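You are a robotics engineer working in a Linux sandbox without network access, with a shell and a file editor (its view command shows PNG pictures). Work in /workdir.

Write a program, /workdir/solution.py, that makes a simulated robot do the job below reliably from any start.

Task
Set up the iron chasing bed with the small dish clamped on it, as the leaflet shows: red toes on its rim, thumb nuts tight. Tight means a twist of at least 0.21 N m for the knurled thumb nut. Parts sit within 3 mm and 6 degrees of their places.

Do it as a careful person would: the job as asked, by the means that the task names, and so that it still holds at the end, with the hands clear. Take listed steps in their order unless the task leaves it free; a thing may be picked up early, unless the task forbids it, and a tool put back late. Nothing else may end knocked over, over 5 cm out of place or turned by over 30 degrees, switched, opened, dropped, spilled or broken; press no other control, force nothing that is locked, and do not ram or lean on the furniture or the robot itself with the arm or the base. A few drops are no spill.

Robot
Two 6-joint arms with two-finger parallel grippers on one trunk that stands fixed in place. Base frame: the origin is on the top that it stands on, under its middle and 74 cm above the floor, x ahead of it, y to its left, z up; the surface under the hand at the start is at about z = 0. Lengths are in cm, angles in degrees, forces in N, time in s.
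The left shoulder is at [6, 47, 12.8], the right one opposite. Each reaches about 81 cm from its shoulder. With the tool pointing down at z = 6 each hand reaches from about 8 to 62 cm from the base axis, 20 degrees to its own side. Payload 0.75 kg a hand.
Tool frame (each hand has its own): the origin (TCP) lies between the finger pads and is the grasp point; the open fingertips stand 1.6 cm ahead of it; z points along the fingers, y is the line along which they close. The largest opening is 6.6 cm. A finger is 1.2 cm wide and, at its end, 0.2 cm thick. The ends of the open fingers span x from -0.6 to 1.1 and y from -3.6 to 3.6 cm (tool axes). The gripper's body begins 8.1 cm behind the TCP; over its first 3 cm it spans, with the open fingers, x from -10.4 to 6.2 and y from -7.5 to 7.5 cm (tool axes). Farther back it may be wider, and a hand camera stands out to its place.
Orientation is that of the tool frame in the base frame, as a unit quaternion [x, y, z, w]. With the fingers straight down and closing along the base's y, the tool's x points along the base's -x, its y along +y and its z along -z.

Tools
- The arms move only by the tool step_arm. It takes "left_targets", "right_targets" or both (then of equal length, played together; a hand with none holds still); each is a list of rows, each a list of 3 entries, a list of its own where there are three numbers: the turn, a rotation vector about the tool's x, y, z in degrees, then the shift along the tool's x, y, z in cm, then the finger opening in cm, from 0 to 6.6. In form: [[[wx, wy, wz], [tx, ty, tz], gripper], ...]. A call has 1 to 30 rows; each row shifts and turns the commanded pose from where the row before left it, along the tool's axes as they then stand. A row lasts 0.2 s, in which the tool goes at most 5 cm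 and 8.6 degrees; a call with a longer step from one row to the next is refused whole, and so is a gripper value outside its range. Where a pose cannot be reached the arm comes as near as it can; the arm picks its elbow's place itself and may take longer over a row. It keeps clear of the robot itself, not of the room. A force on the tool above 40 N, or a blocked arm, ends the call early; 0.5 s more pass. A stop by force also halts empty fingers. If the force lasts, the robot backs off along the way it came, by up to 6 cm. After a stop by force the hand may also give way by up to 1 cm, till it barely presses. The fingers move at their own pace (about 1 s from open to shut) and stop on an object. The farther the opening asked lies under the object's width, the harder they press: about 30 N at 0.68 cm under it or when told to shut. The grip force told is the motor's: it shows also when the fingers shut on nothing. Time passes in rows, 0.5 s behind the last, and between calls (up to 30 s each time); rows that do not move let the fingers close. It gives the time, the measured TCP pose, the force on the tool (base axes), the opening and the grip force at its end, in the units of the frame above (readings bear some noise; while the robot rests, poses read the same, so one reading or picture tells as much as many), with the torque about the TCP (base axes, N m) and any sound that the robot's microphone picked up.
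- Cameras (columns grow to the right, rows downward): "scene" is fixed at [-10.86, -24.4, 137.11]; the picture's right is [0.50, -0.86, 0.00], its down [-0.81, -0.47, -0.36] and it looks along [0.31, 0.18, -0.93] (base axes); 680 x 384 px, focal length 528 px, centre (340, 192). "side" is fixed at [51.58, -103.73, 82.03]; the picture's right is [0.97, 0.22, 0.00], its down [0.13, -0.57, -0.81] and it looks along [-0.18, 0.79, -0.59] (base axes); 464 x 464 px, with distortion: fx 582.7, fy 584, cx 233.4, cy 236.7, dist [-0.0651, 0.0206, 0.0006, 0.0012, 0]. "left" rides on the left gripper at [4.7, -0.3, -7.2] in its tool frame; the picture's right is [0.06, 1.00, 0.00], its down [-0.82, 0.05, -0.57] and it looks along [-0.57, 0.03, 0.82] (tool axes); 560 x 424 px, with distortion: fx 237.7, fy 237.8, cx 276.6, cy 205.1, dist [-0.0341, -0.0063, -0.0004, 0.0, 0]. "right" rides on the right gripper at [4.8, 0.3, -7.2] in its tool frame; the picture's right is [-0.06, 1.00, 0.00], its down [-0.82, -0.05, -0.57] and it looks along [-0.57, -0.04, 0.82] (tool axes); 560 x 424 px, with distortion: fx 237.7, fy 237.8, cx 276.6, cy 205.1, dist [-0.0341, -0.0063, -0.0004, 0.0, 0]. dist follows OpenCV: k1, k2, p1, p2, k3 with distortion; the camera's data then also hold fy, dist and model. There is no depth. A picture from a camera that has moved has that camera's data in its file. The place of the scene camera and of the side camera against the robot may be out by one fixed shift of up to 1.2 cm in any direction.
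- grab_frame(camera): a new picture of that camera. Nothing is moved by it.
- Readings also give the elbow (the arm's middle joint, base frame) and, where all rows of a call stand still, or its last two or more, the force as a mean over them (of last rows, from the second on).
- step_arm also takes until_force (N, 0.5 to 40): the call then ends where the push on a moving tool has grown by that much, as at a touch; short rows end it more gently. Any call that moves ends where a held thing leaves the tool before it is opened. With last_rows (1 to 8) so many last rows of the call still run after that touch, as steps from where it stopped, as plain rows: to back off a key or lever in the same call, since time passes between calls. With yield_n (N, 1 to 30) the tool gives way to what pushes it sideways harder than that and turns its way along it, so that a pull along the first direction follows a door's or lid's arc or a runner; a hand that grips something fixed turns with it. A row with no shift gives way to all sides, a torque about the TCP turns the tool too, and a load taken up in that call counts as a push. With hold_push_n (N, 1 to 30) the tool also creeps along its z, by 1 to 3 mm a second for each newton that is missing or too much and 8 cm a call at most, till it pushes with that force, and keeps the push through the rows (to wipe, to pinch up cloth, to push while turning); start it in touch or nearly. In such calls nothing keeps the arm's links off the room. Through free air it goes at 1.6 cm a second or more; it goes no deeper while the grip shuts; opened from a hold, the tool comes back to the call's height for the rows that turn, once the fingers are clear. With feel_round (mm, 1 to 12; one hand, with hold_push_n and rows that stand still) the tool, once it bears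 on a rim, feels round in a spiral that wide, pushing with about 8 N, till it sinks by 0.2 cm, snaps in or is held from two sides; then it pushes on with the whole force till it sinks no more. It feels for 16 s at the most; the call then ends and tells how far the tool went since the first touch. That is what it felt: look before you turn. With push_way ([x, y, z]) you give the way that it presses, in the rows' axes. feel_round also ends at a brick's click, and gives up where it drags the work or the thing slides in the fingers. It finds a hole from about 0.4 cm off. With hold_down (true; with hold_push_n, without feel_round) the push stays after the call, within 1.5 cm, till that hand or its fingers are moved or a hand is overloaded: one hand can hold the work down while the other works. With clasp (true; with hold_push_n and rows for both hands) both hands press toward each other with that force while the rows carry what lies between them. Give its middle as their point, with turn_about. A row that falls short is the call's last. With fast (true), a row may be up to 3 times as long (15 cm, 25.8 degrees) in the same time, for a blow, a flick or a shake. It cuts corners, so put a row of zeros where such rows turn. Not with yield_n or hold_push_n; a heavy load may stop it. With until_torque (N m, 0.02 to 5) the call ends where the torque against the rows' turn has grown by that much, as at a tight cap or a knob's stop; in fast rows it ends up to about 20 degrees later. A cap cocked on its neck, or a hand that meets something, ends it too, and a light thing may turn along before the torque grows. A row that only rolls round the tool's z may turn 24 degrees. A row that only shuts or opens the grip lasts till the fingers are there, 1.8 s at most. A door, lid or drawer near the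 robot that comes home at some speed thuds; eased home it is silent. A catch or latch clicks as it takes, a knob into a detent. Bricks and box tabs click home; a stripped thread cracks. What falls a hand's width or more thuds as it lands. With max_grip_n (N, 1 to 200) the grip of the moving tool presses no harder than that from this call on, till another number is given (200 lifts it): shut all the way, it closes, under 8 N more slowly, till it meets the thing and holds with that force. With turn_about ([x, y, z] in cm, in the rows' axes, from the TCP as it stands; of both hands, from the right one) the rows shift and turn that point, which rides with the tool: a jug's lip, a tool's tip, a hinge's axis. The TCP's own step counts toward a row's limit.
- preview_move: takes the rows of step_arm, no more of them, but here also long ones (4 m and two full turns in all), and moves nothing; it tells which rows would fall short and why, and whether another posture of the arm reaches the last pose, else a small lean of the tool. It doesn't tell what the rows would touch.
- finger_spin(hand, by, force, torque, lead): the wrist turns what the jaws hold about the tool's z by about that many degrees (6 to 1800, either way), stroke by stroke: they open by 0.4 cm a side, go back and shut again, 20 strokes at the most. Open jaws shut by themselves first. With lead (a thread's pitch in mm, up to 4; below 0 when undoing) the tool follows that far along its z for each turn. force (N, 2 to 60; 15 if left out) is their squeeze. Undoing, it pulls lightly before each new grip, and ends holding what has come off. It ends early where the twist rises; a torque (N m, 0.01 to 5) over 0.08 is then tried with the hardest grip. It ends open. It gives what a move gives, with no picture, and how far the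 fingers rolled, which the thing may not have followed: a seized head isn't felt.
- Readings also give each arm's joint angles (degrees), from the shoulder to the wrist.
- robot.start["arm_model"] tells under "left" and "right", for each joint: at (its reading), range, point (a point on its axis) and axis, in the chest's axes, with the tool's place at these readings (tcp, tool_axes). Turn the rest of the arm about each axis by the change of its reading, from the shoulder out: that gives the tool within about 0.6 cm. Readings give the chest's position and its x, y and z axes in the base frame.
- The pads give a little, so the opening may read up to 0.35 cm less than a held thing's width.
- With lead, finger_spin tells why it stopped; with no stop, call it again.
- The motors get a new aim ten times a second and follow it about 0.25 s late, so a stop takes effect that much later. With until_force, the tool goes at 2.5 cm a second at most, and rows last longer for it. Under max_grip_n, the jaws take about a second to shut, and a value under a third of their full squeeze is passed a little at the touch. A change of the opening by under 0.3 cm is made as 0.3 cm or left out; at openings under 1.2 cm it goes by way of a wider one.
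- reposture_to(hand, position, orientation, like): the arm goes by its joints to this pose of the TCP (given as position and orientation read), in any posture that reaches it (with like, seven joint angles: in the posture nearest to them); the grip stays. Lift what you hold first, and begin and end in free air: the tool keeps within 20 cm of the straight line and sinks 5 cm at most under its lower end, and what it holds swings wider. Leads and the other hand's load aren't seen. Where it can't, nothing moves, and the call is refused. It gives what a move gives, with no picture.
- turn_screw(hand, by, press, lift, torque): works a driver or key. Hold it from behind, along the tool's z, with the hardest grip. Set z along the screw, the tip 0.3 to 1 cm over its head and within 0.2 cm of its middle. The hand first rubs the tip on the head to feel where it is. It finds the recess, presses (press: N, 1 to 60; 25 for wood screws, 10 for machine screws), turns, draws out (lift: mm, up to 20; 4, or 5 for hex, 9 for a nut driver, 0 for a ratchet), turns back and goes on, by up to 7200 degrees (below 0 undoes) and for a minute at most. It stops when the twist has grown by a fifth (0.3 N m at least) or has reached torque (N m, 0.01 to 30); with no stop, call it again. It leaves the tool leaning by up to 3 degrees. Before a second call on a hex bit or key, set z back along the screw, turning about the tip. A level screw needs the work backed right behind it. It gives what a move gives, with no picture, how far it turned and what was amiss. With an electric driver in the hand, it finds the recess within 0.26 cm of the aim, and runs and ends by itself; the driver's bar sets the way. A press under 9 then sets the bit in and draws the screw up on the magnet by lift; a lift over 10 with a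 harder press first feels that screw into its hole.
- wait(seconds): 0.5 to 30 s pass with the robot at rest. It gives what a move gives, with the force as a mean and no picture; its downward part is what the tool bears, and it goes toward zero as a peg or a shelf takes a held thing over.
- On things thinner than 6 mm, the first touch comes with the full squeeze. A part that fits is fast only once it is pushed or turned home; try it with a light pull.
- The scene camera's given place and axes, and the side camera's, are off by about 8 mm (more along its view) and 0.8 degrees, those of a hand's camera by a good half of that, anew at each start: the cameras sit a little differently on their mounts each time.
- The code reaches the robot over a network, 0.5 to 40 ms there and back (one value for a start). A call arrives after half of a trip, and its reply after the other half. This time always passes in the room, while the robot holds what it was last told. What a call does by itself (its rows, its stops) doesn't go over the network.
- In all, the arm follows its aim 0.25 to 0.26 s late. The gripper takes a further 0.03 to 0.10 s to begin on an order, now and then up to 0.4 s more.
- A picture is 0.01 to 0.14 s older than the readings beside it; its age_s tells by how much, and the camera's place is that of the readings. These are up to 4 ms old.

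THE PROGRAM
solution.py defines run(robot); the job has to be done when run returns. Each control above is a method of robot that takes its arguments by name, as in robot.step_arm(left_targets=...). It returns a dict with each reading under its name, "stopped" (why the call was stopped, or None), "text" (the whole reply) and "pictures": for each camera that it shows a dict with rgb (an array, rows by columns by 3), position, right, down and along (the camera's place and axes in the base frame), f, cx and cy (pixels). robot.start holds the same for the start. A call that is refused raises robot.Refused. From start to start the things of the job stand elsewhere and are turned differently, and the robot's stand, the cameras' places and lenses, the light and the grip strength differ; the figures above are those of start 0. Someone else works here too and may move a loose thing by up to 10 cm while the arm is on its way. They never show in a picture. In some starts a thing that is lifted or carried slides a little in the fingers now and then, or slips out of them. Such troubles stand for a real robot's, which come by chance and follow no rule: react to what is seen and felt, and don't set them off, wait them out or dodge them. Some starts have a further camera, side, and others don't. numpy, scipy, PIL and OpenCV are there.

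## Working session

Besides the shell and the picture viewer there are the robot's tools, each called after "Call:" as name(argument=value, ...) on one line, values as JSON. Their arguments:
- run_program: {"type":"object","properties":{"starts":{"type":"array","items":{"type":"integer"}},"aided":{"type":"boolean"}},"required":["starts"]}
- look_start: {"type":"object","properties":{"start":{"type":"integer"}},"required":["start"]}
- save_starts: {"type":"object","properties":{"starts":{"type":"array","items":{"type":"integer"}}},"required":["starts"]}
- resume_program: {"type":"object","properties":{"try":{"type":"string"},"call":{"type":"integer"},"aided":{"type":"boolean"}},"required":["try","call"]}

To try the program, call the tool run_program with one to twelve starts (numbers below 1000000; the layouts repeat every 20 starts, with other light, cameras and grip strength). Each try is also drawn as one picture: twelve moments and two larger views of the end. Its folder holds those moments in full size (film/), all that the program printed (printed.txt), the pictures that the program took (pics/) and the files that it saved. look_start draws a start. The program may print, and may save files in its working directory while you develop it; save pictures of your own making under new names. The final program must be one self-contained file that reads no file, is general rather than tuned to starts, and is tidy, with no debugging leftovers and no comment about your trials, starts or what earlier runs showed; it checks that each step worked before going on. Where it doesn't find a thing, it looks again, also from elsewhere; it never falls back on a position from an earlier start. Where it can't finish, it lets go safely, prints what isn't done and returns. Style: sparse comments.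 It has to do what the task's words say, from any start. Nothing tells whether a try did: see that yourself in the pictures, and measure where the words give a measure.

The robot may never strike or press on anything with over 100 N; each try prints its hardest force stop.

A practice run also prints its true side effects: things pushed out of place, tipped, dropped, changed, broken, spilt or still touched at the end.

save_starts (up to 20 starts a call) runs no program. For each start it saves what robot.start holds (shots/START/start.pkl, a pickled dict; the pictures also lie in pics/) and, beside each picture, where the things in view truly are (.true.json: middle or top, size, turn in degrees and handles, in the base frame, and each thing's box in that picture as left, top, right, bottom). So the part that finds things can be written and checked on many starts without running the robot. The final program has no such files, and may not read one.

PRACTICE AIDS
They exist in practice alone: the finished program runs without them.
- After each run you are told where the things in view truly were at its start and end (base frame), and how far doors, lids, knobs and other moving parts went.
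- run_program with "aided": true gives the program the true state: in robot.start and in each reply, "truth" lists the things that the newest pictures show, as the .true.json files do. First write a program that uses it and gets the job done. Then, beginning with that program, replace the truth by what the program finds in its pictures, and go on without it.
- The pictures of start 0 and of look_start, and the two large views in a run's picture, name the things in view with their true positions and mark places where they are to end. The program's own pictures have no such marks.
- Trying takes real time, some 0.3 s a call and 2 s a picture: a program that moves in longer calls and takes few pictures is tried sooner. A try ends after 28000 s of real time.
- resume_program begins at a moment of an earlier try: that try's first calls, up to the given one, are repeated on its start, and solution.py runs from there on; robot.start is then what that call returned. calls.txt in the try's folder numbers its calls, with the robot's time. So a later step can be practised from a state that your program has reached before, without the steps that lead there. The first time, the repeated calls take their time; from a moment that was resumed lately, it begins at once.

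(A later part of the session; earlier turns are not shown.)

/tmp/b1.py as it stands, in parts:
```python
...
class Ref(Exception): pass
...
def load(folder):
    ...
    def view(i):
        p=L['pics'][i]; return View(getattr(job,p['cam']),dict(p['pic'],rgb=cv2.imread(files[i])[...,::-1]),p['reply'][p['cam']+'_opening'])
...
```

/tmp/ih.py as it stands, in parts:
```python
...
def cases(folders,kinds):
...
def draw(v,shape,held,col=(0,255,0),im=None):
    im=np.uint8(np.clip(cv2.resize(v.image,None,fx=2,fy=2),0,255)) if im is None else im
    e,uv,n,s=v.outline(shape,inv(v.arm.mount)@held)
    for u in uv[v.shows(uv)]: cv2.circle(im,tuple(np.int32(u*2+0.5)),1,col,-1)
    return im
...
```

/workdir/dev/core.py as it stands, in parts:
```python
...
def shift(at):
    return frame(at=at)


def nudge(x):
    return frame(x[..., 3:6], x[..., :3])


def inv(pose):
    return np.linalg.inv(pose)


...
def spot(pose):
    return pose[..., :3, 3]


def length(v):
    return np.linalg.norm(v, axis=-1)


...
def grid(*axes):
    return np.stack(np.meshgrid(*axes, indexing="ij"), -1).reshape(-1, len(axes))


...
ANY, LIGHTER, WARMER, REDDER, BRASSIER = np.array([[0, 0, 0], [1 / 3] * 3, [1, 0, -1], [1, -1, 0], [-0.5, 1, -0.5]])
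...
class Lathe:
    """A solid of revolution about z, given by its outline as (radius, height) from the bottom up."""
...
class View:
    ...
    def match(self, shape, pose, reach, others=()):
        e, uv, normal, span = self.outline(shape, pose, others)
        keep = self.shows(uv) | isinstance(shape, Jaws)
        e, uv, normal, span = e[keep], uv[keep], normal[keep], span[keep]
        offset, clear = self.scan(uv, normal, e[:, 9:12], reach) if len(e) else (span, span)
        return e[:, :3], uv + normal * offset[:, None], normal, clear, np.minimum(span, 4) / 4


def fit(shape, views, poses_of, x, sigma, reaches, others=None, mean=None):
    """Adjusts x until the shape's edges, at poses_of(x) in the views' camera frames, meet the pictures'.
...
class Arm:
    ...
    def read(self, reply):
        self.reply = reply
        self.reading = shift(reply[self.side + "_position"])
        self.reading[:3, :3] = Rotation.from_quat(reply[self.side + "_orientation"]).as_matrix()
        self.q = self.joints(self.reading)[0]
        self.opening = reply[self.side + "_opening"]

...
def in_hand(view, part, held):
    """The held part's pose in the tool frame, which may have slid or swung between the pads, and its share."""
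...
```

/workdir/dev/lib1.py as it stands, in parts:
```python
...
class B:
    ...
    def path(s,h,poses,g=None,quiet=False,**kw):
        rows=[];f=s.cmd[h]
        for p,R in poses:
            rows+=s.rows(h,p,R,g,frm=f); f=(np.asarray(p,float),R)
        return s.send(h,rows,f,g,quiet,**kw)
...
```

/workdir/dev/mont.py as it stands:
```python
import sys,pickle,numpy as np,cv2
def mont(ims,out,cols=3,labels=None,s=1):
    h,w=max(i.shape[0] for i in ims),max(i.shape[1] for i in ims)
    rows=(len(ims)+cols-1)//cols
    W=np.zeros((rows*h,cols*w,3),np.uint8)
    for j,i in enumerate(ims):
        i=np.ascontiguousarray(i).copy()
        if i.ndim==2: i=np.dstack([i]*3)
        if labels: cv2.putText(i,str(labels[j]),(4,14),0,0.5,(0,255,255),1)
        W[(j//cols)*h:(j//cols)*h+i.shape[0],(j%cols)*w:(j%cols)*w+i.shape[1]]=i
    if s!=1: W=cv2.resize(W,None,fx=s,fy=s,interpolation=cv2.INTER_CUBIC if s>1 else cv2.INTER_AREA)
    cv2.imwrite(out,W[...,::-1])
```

```bash
cd /workdir; cat > /tmp/d4.py <<'E'
import pickle,numpy as np
np.set_printoptions(precision=2,suppress=True,linewidth=190)
R=pickle.load(open('/tmp/r1.pkl','rb'))+pickle.load(open('/tmp/r2.pkl','rb'))
def ev(name,score,thr=0.32,show=True):
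    bad=[];E=[]
    for r in R:
        F=r['F']; s=score(F)
        for st in range(3):
            i=np.where(F[:,0]<=st,s,-9).argmax()
            if F[i,1]>thr: break
        e=np.linalg.norm(r['err'][i]); E.append(min(e,0.4))
        if e>0.4: bad.append(f"{r['f'][4:]} {r['n']} {r['kind']} sh {F[i,1]:.2f} w {F[i,2]:.0f} e {r['err'][i]}")
    print(name,len(R),len(bad),np.mean(E).round(4))
    if show: print('\n'.join('    '+b for b in bad))
ev('old',lambda F:F[:,1]-0.015*F[:,3])
for p in(0.3,0.5,0.7,1):
    ev(f'w^{p}',lambda F:F[:,1]*(F[:,2]/F[0,2])**p-0.015*F[:,3],show=p in(0.5,1))
for p in(0.3,0.5,0.7,1):
    ev(f'w^{p} all',lambda F:F[:,1]*(F[:,2]/F[0,2])**p-0.015*F[:,3],thr=1,show=p==0.5)
    ev(f'w^{p} .45',lambda F:F[:,1]*(F[:,2]/F[0,2])**p-0.015*F[:,3],thr=0.45,show=p==0.5)
ev('old all',lambda F:F[:,1]-0.015*F[:,3],thr=1)
E
python3 /tmp/d4.py
```

```text
old 592 19 0.133
    start325 271 dish sh 0.62 w 28 e [-0.11 -0.27  1.11]
    start329 278 dish sh 0.51 w 38 e [-0.14 -0.14  1.24]
    start329 284 dish sh 0.48 w 32 e [-0.24  0.07  1.71]
    start329 286 dish sh 0.53 w 37 e [-0.25 -0.24  1.26]
    start329 297 dish sh 0.55 w 36 e [-0.1  -0.09  0.99]
    start329 299 dish sh 0.59 w 39 e [-0.05 -0.24  1.08]
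    start337 286 dish sh 0.56 w 30 e [ 0.26 -0.03  1.13]
    start339 199 pillar sh 0.33 w 42 e [-0.52  0.08  1.05]
    start339 210 pillar sh 0.55 w 42 e [-0.43  0.06  0.32]
    start307 259 dish sh 0.59 w 47 e [0.17 0.08 1.15]
    start316 199 pillar sh 0.44 w 31 e [-0.26  0.02  0.59]
    start316 204 pillar sh 0.43 w 31 e [-0.26  0.08  0.59]
    start316 206 pillar sh 0.41 w 31 e [-0.21  0.1   0.51]
    start316 213 pillar sh 0.44 w 31 e [-0.29  0.05  0.57]
    start316 302 dish sh 0.44 w 37 e [-0.24 -0.17  1.18]
    start316 311 dish sh 0.35 w 37 e [-0.23 -0.12  1.28]
    start316 313 dish sh 0.51 w 41 e [-0.18 -0.27  1.27]
    start316 446 clamp finger sh 0.70 w 61 e [-0.04  0.38  0.12]
    start333 265 pillar sh 0.48 w 24 e [-0.18 -0.35 -0.1 ]
w^0.3 592 15 0.1308
w^0.5 592 14 0.1305
    start325 211 pillar sh 0.58 w 36 e [ 0.13 -0.2  -0.36]
    start329 286 dish sh 0.50 w 42 e [-0.2  -0.27  1.1 ]
    start329 299 dish sh 0.59 w 41 e [-0.03 -0.26  1.05]
    start339 199 pillar sh 0.33 w 42 e [-0.52  0.08  1.05]
    start339 210 pillar sh 0.55 w 42 e [-0.43  0.06  0.32]
    start307 259 dish sh 0.59 w 47 e [0.17 0.08 1.15]
    start312 661 thumb nut sh 0.51 w 59 e [ 0.27 -0.25  0.19]
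    start316 199 pillar sh 0.44 w 31 e [-0.26  0.02  0.59]
    start316 204 pillar sh 0.43 w 31 e [-0.26  0.08  0.59]
    start316 206 pillar sh 0.41 w 31 e [-0.21  0.1   0.51]
    start316 213 pillar sh 0.44 w 31 e [-0.29  0.05  0.57]
    start316 313 dish sh 0.51 w 41 e [-0.18 -0.27  1.27]
    start316 446 clamp finger sh 0.70 w 61 e [-0.04  0.38  0.12]
    start333 235 pillar sh 0.62 w 27 e [-0.06 -0.34  0.34]
w^0.7 592 13 0.1309
w^1 592 14 0.1338
    start325 211 pillar sh 0.58 w 36 e [ 0.13 -0.2  -0.36]
    start325 278 dish sh 0.53 w 48 e [ 0.08 -0.13 -0.68]
    start329 286 dish sh 0.50 w 42 e [-0.2  -0.27  1.1 ]
    start329 299 dish sh 0.59 w 41 e [-0.03 -0.26  1.05]
    start339 199 pillar sh 0.33 w 42 e [-0.52  0.08  1.05]
    start339 210 pillar sh 0.55 w 42 e [-0.43  0.06  0.32]
    start312 661 thumb nut sh 0.51 w 59 e [ 0.27 -0.25  0.19]
    start316 199 pillar sh 0.44 w 31 e [-0.26  0.02  0.59]
    start316 204 pillar sh 0.43 w 31 e [-0.26  0.08  0.59]
    start316 206 pillar sh 0.41 w 31 e [-0.21  0.1   0.51]
    start316 213 pillar sh 0.44 w 31 e [-0.29  0.05  0.57]
    start316 313 dish sh 0.50 w 44 e [-0.11 -0.34  1.12]
    start316 446 clamp finger sh 0.70 w 61 e [-0.04  0.38  0.12]
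    start333 235 pillar sh 0.62 w 27 e [-0.06 -0.34  0.34]
w^0.3 all 592 14 0.1308
w^0.3 .45 592 14 0.1304
w^0.5 all 592 14 0.131
    start325 211 pillar sh 0.58 w 36 e [ 0.13 -0.2  -0.36]
    start329 286 dish sh 0.50 w 42 e [-0.2  -0.27  1.1 ]
    start329 299 dish sh 0.59 w 41 e [-0.03 -0.26  1.05]
    start339 199 pillar sh 0.33 w 42 e [-0.52  0.08  1.05]
    start307 259 dish sh 0.59 w 47 e [0.17 0.08 1.15]
    start312 661 thumb nut sh 0.51 w 59 e [ 0.27 -0.25  0.19]
    start316 199 pillar sh 0.44 w 31 e [-0.26  0.02  0.59]
    start316 204 pillar sh 0.43 w 31 e [-0.26  0.08  0.59]
    start316 206 pillar sh 0.41 w 31 e [-0.21  0.1   0.51]
    start316 213 pillar sh 0.44 w 31 e [-0.29  0.05  0.57]
    start316 313 dish sh 0.51 w 41 e [-0.18 -0.27  1.27]
    start316 446 clamp finger sh 0.70 w 61 e [-0.04  0.38  0.12]
    start333 235 pillar sh 0.62 w 27 e [-0.06 -0.34  0.34]
    start333 265 pillar sh 0.52 w 29 e [-0.39 -0.64  0.03]
w^0.5 .45 592 14 0.1305
    start325 211 pillar sh 0.58 w 36 e [ 0.13 -0.2  -0.36]
    start329 286 dish sh 0.50 w 42 e [-0.2  -0.27  1.1 ]
    start329 299 dish sh 0.59 w 41 e [-0.03 -0.26  1.05]
    start339 199 pillar sh 0.33 w 42 e [-0.52  0.08  1.05]
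    start339 210 pillar sh 0.55 w 42 e [-0.43  0.06  0.32]
    start307 259 dish sh 0.59 w 47 e [0.17 0.08 1.15]
    start312 661 thumb nut sh 0.51 w 59 e [ 0.27 -0.25  0.19]
    start316 199 pillar sh 0.44 w 31 e [-0.26  0.02  0.59]
    start316 204 pillar sh 0.43 w 31 e [-0.26  0.08  0.59]
    start316 206 pillar sh 0.41 w 31 e [-0.21  0.1   0.51]
    start316 213 pillar sh 0.44 w 31 e [-0.29  0.05  0.57]
    start316 313 dish sh 0.51 w 41 e [-0.18 -0.27  1.27]
    start316 446 clamp finger sh 0.70 w 61 e [-0.04  0.38  0.12]
    start333 235 pillar sh 0.62 w 27 e [-0.06 -0.34  0.34]
w^0.7 all 592 14 0.1313
w^0.7 .45 592 13 0.1309
w^1 all 592 15 0.1343
w^1 .45 592 14 0.1338
old all 592 18 0.1327
    start325 271 dish sh 0.62 w 28 e [-0.11 -0.27  1.11]
    start329 278 dish sh 0.51 w 38 e [-0.14 -0.14  1.24]
    start329 284 dish sh 0.48 w 32 e [-0.24  0.07  1.71]
    start329 286 dish sh 0.53 w 37 e [-0.25 -0.24  1.26]
    start329 297 dish sh 0.55 w 36 e [-0.1  -0.09  0.99]
    start329 299 dish sh 0.59 w 39 e [-0.05 -0.24  1.08]
    start337 286 dish sh 0.56 w 30 e [ 0.26 -0.03  1.13]
    start339 199 pillar sh 0.33 w 42 e [-0.52  0.08  1.05]
    start307 259 dish sh 0.59 w 47 e [0.17 0.08 1.15]
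    start316 199 pillar sh 0.44 w 31 e [-0.26  0.02  0.59]
    start316 204 pillar sh 0.43 w 31 e [-0.26  0.08  0.59]
    start316 206 pillar sh 0.41 w 31 e [-0.21  0.1   0.51]
    start316 213 pillar sh 0.44 w 31 e [-0.29  0.05  0.57]
    start316 302 dish sh 0.44 w 37 e [-0.24 -0.17  1.18]
    start316 311 dish sh 0.35 w 37 e [-0.23 -0.12  1.28]
    start316 313 dish sh 0.51 w 41 e [-0.18 -0.27  1.27]
    start316 446 clamp finger sh 0.70 w 61 e [-0.04  0.38  0.12]
    start333 265 pillar sh 0.52 w 29 e [-0.39 -0.64  0.03]
```

```bash
cd /workdir; cat > /tmp/d5.py <<'E'
exec(open('/tmp/d4.py').read().split("ev('old'")[0])
for k,cap in((0.3,0.15),(0.4,0.2),(0.3,0.3)):
  for p in(0,0.3):
    ev(f'rise {k} {cap} w^{p}',lambda F:F[:,1]*(F[:,2]/F[0,2])**p-0.015*F[:,3]-np.clip(k*(-F[:,6]-0.2),0,cap),thr=0.42,show=k==0.4)
E
python3 /tmp/d5.py; cat > /tmp/d6.py <<'E'
import sys; sys.path.insert(0,'/tmp')
from ih import *
from mont import mont
ims=[]; lab=[]
for folder,n,v,part,held,tool,t in cases(['022_start316','022_start333'],['pillar']):
    if (folder[-3:],n) in(('316',199),('316',204),('316',189),('316',193),('333',265),('333',251)) or (folder[-3:]=='316' and n<199):
        h,sh=in_hand(v,part,held); e=spot(tool@h)-t[0]; print(folder,n,round(sh,2),e,spot(h),spot(held))
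        ims.append(draw(v,part.shape,inv(tool)@shift(-e)@tool@h,(255,0,0),draw(v,part.shape,h))[150:600,350:800]); lab.append(f'{folder} {n} {e}')
mont(ims,'/tmp/m.png',3,lab,1.3)
E
python3 /tmp/d6.py
```

```text
rise 0.3 0.15 w^0 592 16 0.1317
rise 0.3 0.15 w^0.3 592 11 0.1297
rise 0.4 0.2 w^0 592 17 0.1318
    start325 271 dish sh 0.62 w 28 e [-0.11 -0.27  1.11]
    start329 278 dish sh 0.50 w 40 e [-0.17 -0.22  0.97]
    start329 284 dish sh 0.48 w 32 e [-0.24  0.07  1.71]
    start329 286 dish sh 0.53 w 37 e [-0.25 -0.24  1.26]
    start329 297 dish sh 0.55 w 36 e [-0.1  -0.09  0.99]
    start329 299 dish sh 0.59 w 39 e [-0.05 -0.24  1.08]
    start337 286 dish sh 0.56 w 30 e [ 0.26 -0.03  1.13]
    start339 199 pillar sh 0.33 w 42 e [-0.52  0.08  1.05]
    start339 210 pillar sh 0.55 w 42 e [-0.43  0.06  0.32]
    start307 259 dish sh 0.59 w 47 e [0.17 0.08 1.15]
    start316 206 pillar sh 0.41 w 31 e [-0.21  0.1   0.51]
    start316 302 dish sh 0.44 w 37 e [-0.24 -0.17  1.18]
    start316 311 dish sh 0.34 w 39 e [-0.16 -0.2   0.96]
    start316 313 dish sh 0.51 w 41 e [-0.18 -0.27  1.27]
    start316 446 clamp finger sh 0.70 w 61 e [-0.04  0.38  0.12]
    start333 235 pillar sh 0.62 w 27 e [-0.06 -0.34  0.34]
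    start333 265 pillar sh 0.48 w 24 e [-0.18 -0.35 -0.1 ]
rise 0.4 0.2 w^0.3 592 11 0.1298
    start329 278 dish sh 0.50 w 40 e [-0.17 -0.22  0.97]
    start329 286 dish sh 0.53 w 37 e [-0.25 -0.24  1.26]
    start329 299 dish sh 0.59 w 41 e [-0.03 -0.26  1.05]
    start339 199 pillar sh 0.33 w 42 e [-0.52  0.08  1.05]
    start339 210 pillar sh 0.55 w 42 e [-0.43  0.06  0.32]
    start307 259 dish sh 0.59 w 47 e [0.17 0.08 1.15]
    start316 206 pillar sh 0.41 w 31 e [-0.21  0.1   0.51]
    start316 302 dish sh 0.44 w 37 e [-0.24 -0.17  1.18]
    start316 313 dish sh 0.51 w 41 e [-0.18 -0.27  1.27]
    start316 446 clamp finger sh 0.70 w 61 e [-0.04  0.38  0.12]
    start333 235 pillar sh 0.62 w 27 e [-0.06 -0.34  0.34]
rise 0.3 0.3 w^0 592 16 0.1317
rise 0.3 0.3 w^0.3 592 11 0.1297
022_start316 188 0.68 [-0.15  0.09  0.29] [ 0.35 -0.    1.06] [0.27 0.   1.29]
022_start316 199 0.44 [-0.26  0.02  0.59] [ 0.46 -0.01  0.8 ] [ 0.35 -0.    1.06]
022_start316 204 0.43 [-0.26  0.08  0.59] [ 0.49 -0.01  0.75] [ 0.29 -0.01  1.2 ]
022_start333 251 0.52 [-0.12 -0.38  0.  ] [-0.03  0.01  1.95] [-0.28  0.01  1.63]
022_start333 265 0.48 [-0.18 -0.35 -0.1 ] [-0.04  0.01  1.95] [-0.27  0.01  1.63]
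```

View /tmp/m.png

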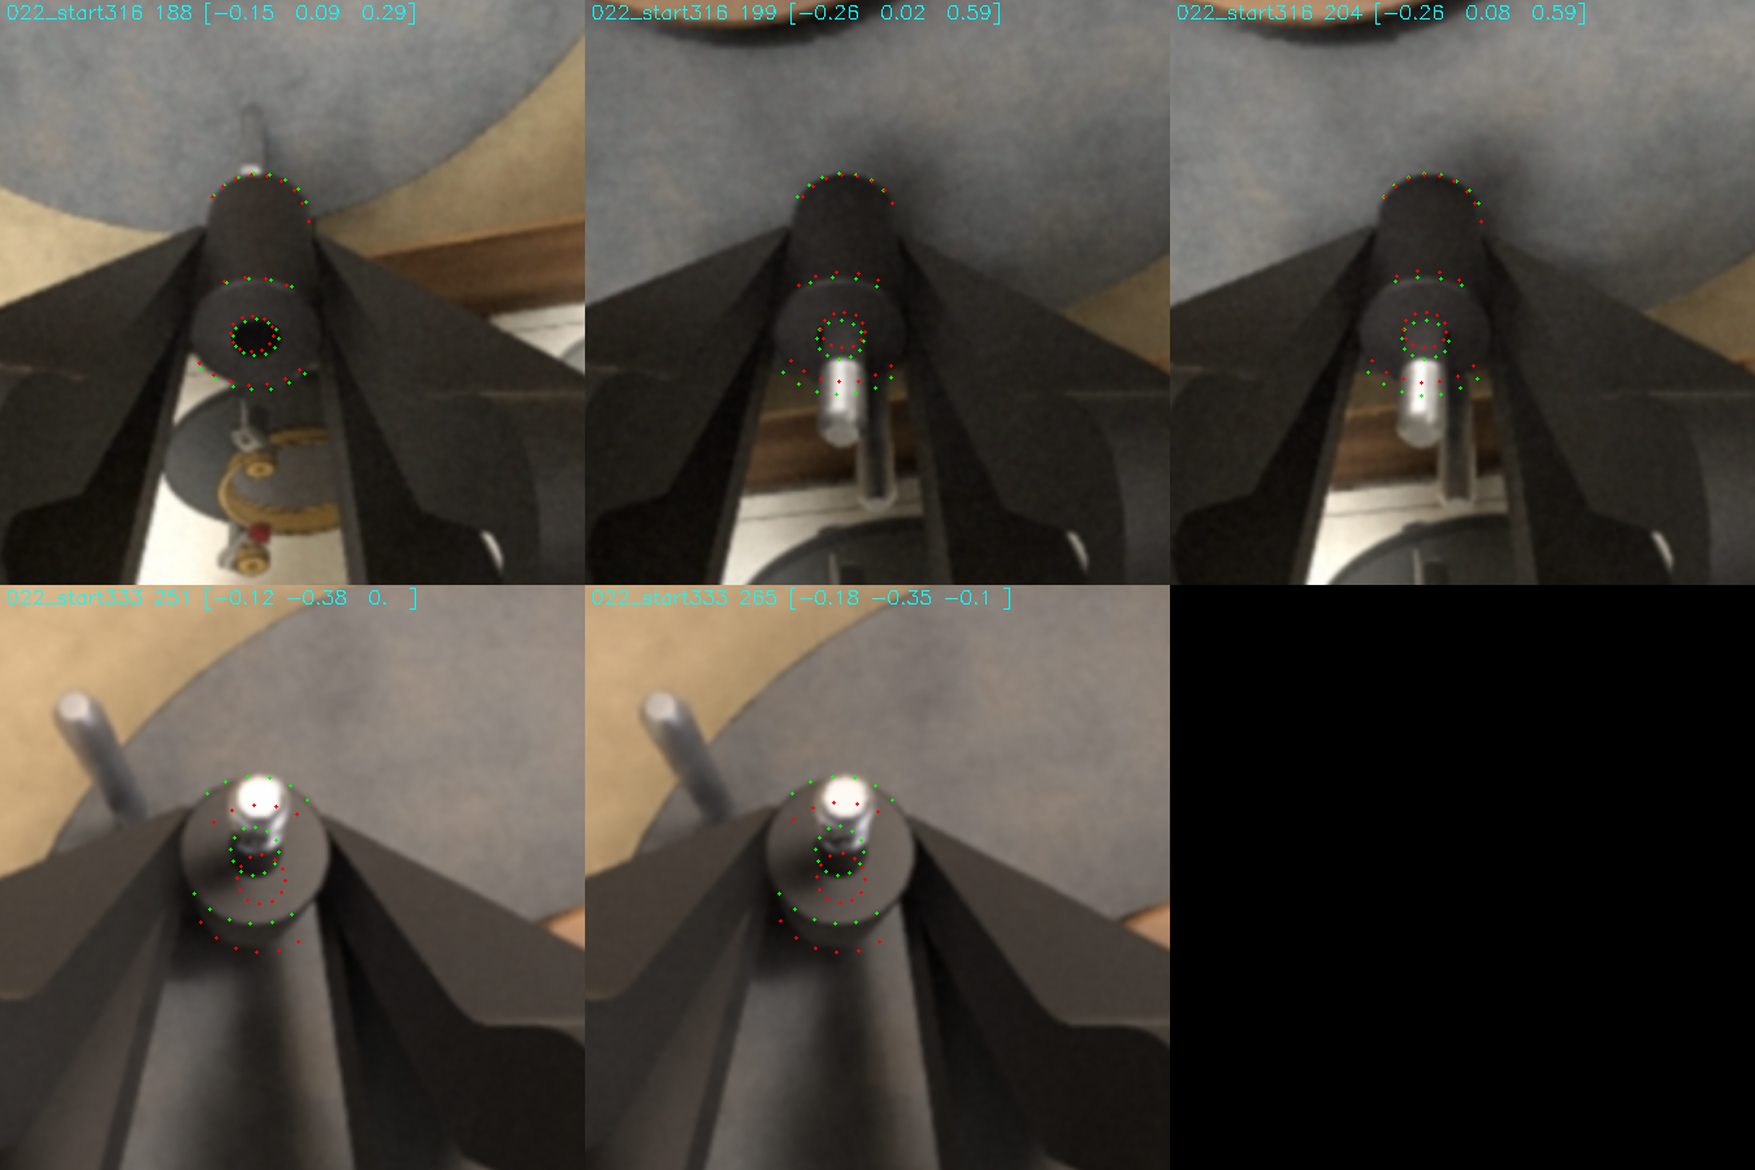

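```bash
cd /workdir; cat > /tmp/d7.py <<'E'
import sys; sys.path.insert(0,'/tmp')
from ih import *
new=Lathe([(6.4, -1.0), (7.33, 0.65), (7.33, 1.0)], [(7.35, 1.0), (6.83, 1.0), (6.44, -1.0),(5.9,-0.8,WARMER)], bore=6.6)
def allfits(view,shape,held):
    sigma = np.array([0.3, 0.06, 0.3, 8, 10, 2]); out=[]
    for start in grid([0,-.4,.4], [0], [0,-.4,.4], [0, -3,3,-6, 6], [0,-7,7,-14,14], [0]):
            x,sh=fit(shape, [view], lambda x: (inv(view.arm.mount) @ nudge(x) @ held)[:, None], start, sigma / 2,(6, 4, 2, 2), mean=start * 0.8)
            w=view.match(shape,inv(view.arm.mount)@nudge(x)@held,2)[4].sum()
            out.append((0,sh,w,length(x/sigma),*x))
    return np.array(out)
folders=sorted(f for f in os.listdir('/workdir/runs') if f[:3] in sys.argv[2:]); R=[]; last=None
for folder,n,v,part,held,tool,t in cases(folders,['dish']):
    first=folder!=last; last=folder
    if not first: held=good
    F=allfits(v,part.shape,held); H=nudge(F[:,4:])@held; P=tool@H; err=spot(P)-t[0]
    ok=length(err)<0.35; i=np.argmax(F[:,1]*ok); j=np.argmax(F[:,1]*(length(err)>0.5)); good=H[i]
    print(folder,n,first,'good',F[i,1:3],F[i,4:],'bad',F[j,1:3],F[j,4:],err[j,2].round(2),'<<<' if F[j,1]>F[i,1]-0.05 else '')
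    R.append(dict(f=folder,n=n,kind=part.kind.name,F=F,err=err,rise=spot(P)[:,2]-spot(tool@held)[2]))
pickle.dump(R,open(sys.argv[1],'wb'))
E
(OMP_NUM_THREADS=1 python3 /tmp/d7.py /tmp/r3.pkl 024 018 > /tmp/o1.txt &  OMP_NUM_THREADS=1 python3 /tmp/d7.py /tmp/r4.pkl 022 > /tmp/o2.txt; wait); cat /tmp/o1.txt /tmp/o2.txt | grep -E "True|<<<" | cut -c4-
```

```text
_start205 371 True good [  0.47 100.  ] [-0.15 -0.04  0.19  6.85  0.21  0.76] bad [ 0.41 59.  ] [-0.03 -0.03 -0.31  1.95  4.34 -0.  ] 1.33 
_start207 265 True good [  0.59 125.  ] [-0.31  0.02  0.03  6.91  0.78  0.02] bad [  0.42 119.  ] [ 0.3  -0.01  0.44  5.46 -1.85  0.04] -0.39 
_start209 276 True good [ 0.41 87.  ] [ 0.06  0.04  0.17 -3.63  0.13  0.51] bad [ 0.47 43.  ] [0.15 0.02 0.29 6.58 1.93 0.98] 0.97 <<<
_start210 312 True good [ 0.68 95.  ] [-0.25 -0.06 -0.08  3.81 -0.03 -0.84] bad [ 0.45 86.  ] [ 0.43 -0.01  0.47  2.05 -3.13 -0.77] -0.37 
_start211 297 True good [ 0.59 84.  ] [ 0.2  -0.03 -0.16  3.78 -1.01 -1.43] bad [ 0.39 92.  ] [-0.31  0.02  0.05  3.24  1.54  0.09] -0.27 
_start212 297 True good [ 0.46 61.  ] [ 0.38  0.05 -0.08 -3.3   0.07  0.65] bad [ 0.57 31.  ] [ 0.48  0.03 -0.23  5.67 -3.03  1.16] 1.17 <<<
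_start212 312 False good [ 0.48 60.  ] [-0.05 -0.03  0.13 -5.07  0.22 -0.73] bad [ 0.54 32.  ] [ 0.03 -0.05  0.1   4.79 -1.99 -0.65] 1.12 <<<
_start213 278 True good [ 0.64 86.  ] [-0.21 -0.05 -0.12  3.59  0.14 -0.91] bad [ 0.41 39.  ] [ 0.09 -0.01  0.05 -6.31  3.23 -0.51] 1.12 
_start214 271 True good [  0.59 121.  ] [-0.22  0.03 -0.11 -5.71 -0.43 -1.19] bad [ 0.41 62.  ] [-0.11  0.01  0.28  5.32  1.4  -0.58] 0.83 
_start215 258 True good [ 0.62 95.  ] [-0.18 -0.02 -0.13  6.63 -0.36  0.94] bad [ 0.45 53.  ] [-0.24 -0.05 -0.32 -1.62 -0.87 -0.87] 1.12 
_start219 269 True good [ 0.62 57.  ] [ 0.02  0.01 -0.12 -3.57 -0.27 -1.74] bad [ 0.57 34.  ] [-0.08  0.02 -0.13  4.96 -1.16 -0.32] 1.06 <<<
_start320 326 True good [ 0.69 50.  ] [ 0.09  0.07  0.01 -4.32 -0.69 -1.11] bad [ 0.57 27.  ] [ 0.01  0.05 -0.05  4.82 -2.28  0.46] 1.11 
_start321 269 True good [ 0.51 77.  ] [ 0.4   0.04 -0.17 -4.68  0.59  0.71] bad [ 0.5 43. ] [ 0.45  0.05 -0.11  5.17 -2.41  1.12] 1.12 <<<
_start323 459 True good [ 0.55 95.  ] [-0.53  0.07 -0.07 -3.23 -0.09 -0.82] bad [ 0.44 56.  ] [-0.41  0.04 -0.22  5.8  -1.88 -0.27] 1.24 
_start325 271 True good [ 0.73 49.  ] [ 0.06  0.01 -0.16 -3.51 -1.51 -1.46] bad [ 0.62 28.  ] [-0.19  0.02 -0.07  6.1  -3.03  0.89] 1.11 
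_start329 278 True good [ 0.55 72.  ] [ 0.3   0.06 -0.13 -3.41 -0.11  0.18] bad [ 0.51 38.  ] [ 0.43  0.03 -0.31  5.58 -2.82  0.77] 1.24 <<<
_start329 299 False good [ 0.57 67.  ] [-0.04 -0.04  0.17 -3.73  0.3  -0.68] bad [ 0.58 36.  ] [ 0.17 -0.06  0.03  5.79 -1.44 -1.24] 1.17 <<<
_start335 322 True good [ 0.64 97.  ] [-0.47 -0.06 -0.08  4.05 -0.39  0.73] bad [ 0.43 88.  ] [ 0.04  0.01  0.37  2.68 -2.72 -0.23] -0.32 
_start336 374 True good [ 0.56 81.  ] [ 0.07 -0.02 -0.14  3.26  0.41 -0.54] bad [ 0.47 43.  ] [ 0.29 -0.02 -0.33 -4.98 -0.23  0.03] 1.19 
_start337 286 True good [ 0.66 62.  ] [ 0.14 -0.04 -0.05  3.28  0.21 -1.17] bad [ 0.56 30.  ] [ 0.19 -0.05 -0.03 -6.45 -1.46 -1.47] 1.13 
_start337 297 False good [ 0.43 39.  ] [ 0.21 -0.09 -0.29 -6.91 -0.05 -0.61] bad [ 0.42 65.  ] [-0.01 -0.08 -0.03 -0.33 -0.42 -1.08] -1.06 <<<
_start302 343 True good [ 0.51 69.  ] [ 0.08  0.   -0.03 -5.69  0.02 -1.35] bad [ 0.5 34. ] [ 0.01  0.02 -0.11  3.77 -1.65  0.22] 1.19 <<<
_start306 287 True good [ 0.57 63.  ] [-0.52  0.05 -0.05 -3.29  0.59 -0.83] bad [ 0.5 36. ] [-0.25  0.02 -0.13  5.89 -2.56 -1.35] 1.13 
_start307 259 True good [ 0.63 79.  ] [ 0.07 -0.02 -0.04  2.93 -0.03 -0.52] bad [ 0.59 47.  ] [ 0.15 -0.04 -0.12 -5.71 -0.8  -1.06] 1.15 <<<
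_start310 315 True good [ 0.66 88.  ] [-0.09 -0.02 -0.09  3.31 -0.16  0.45] bad [ 0.49 46.  ] [ 0.01 -0.04 -0.3  -5.6   0.41 -0.32] 1.32 
_start311 305 True good [  0.64 125.  ] [-0.31 -0.01 -0.13  6.94 -0.34 -0.13] bad [  0.48 113.  ] [ 0.35  0.02  0.43  5.16 -2.9  -0.11] -0.33 
_start312 300 True good [  0.69 105.  ] [ 0.13 -0.01 -0.1   4.91 -0.61 -0.83] bad [ 0.47 61.  ] [ 0.32 -0.06 -0.15 -3.95 -1.32 -0.47] 1.13 
_start313 268 True good [  0.66 102.  ] [ 0.24 -0.06 -0.19  3.86 -0.31  0.08] bad [ 0.41 55.  ] [ 0.33  0.    0.26 -6.54 -0.58 -0.07] 0.84 
_start314 281 True good [ 0.59 77.  ] [ 0.12 -0.01 -0.13 -5.39 -0.66 -1.17] bad [ 0.53 42.  ] [ 0.09  0.01 -0.32  3.77 -1.37  0.56] 1.19 
_start316 302 True good [ 0.53 78.  ] [ 0.31  0.06  0.03 -3.16 -0.25  0.36] bad [ 0.44 37.  ] [ 0.44  0.03 -0.35  5.4   0.49  0.91] 1.37 
_start316 313 False good [ 0.56 75.  ] [-0.09 -0.    0.25 -6.19  1.11 -0.54] bad [ 0.52 40.  ] [ 0.14 -0.03 -0.03  2.82  2.56 -1.29] 1.27 <<<
_start333 284 True good [ 0.6 84. ] [ 0.09 -0.05 -0.07  3.62  0.02 -0.84] bad [ 0.42 42.  ] [ 0.34 -0.02  0.05 -6.5  -0.49 -0.24] 1.13 
```

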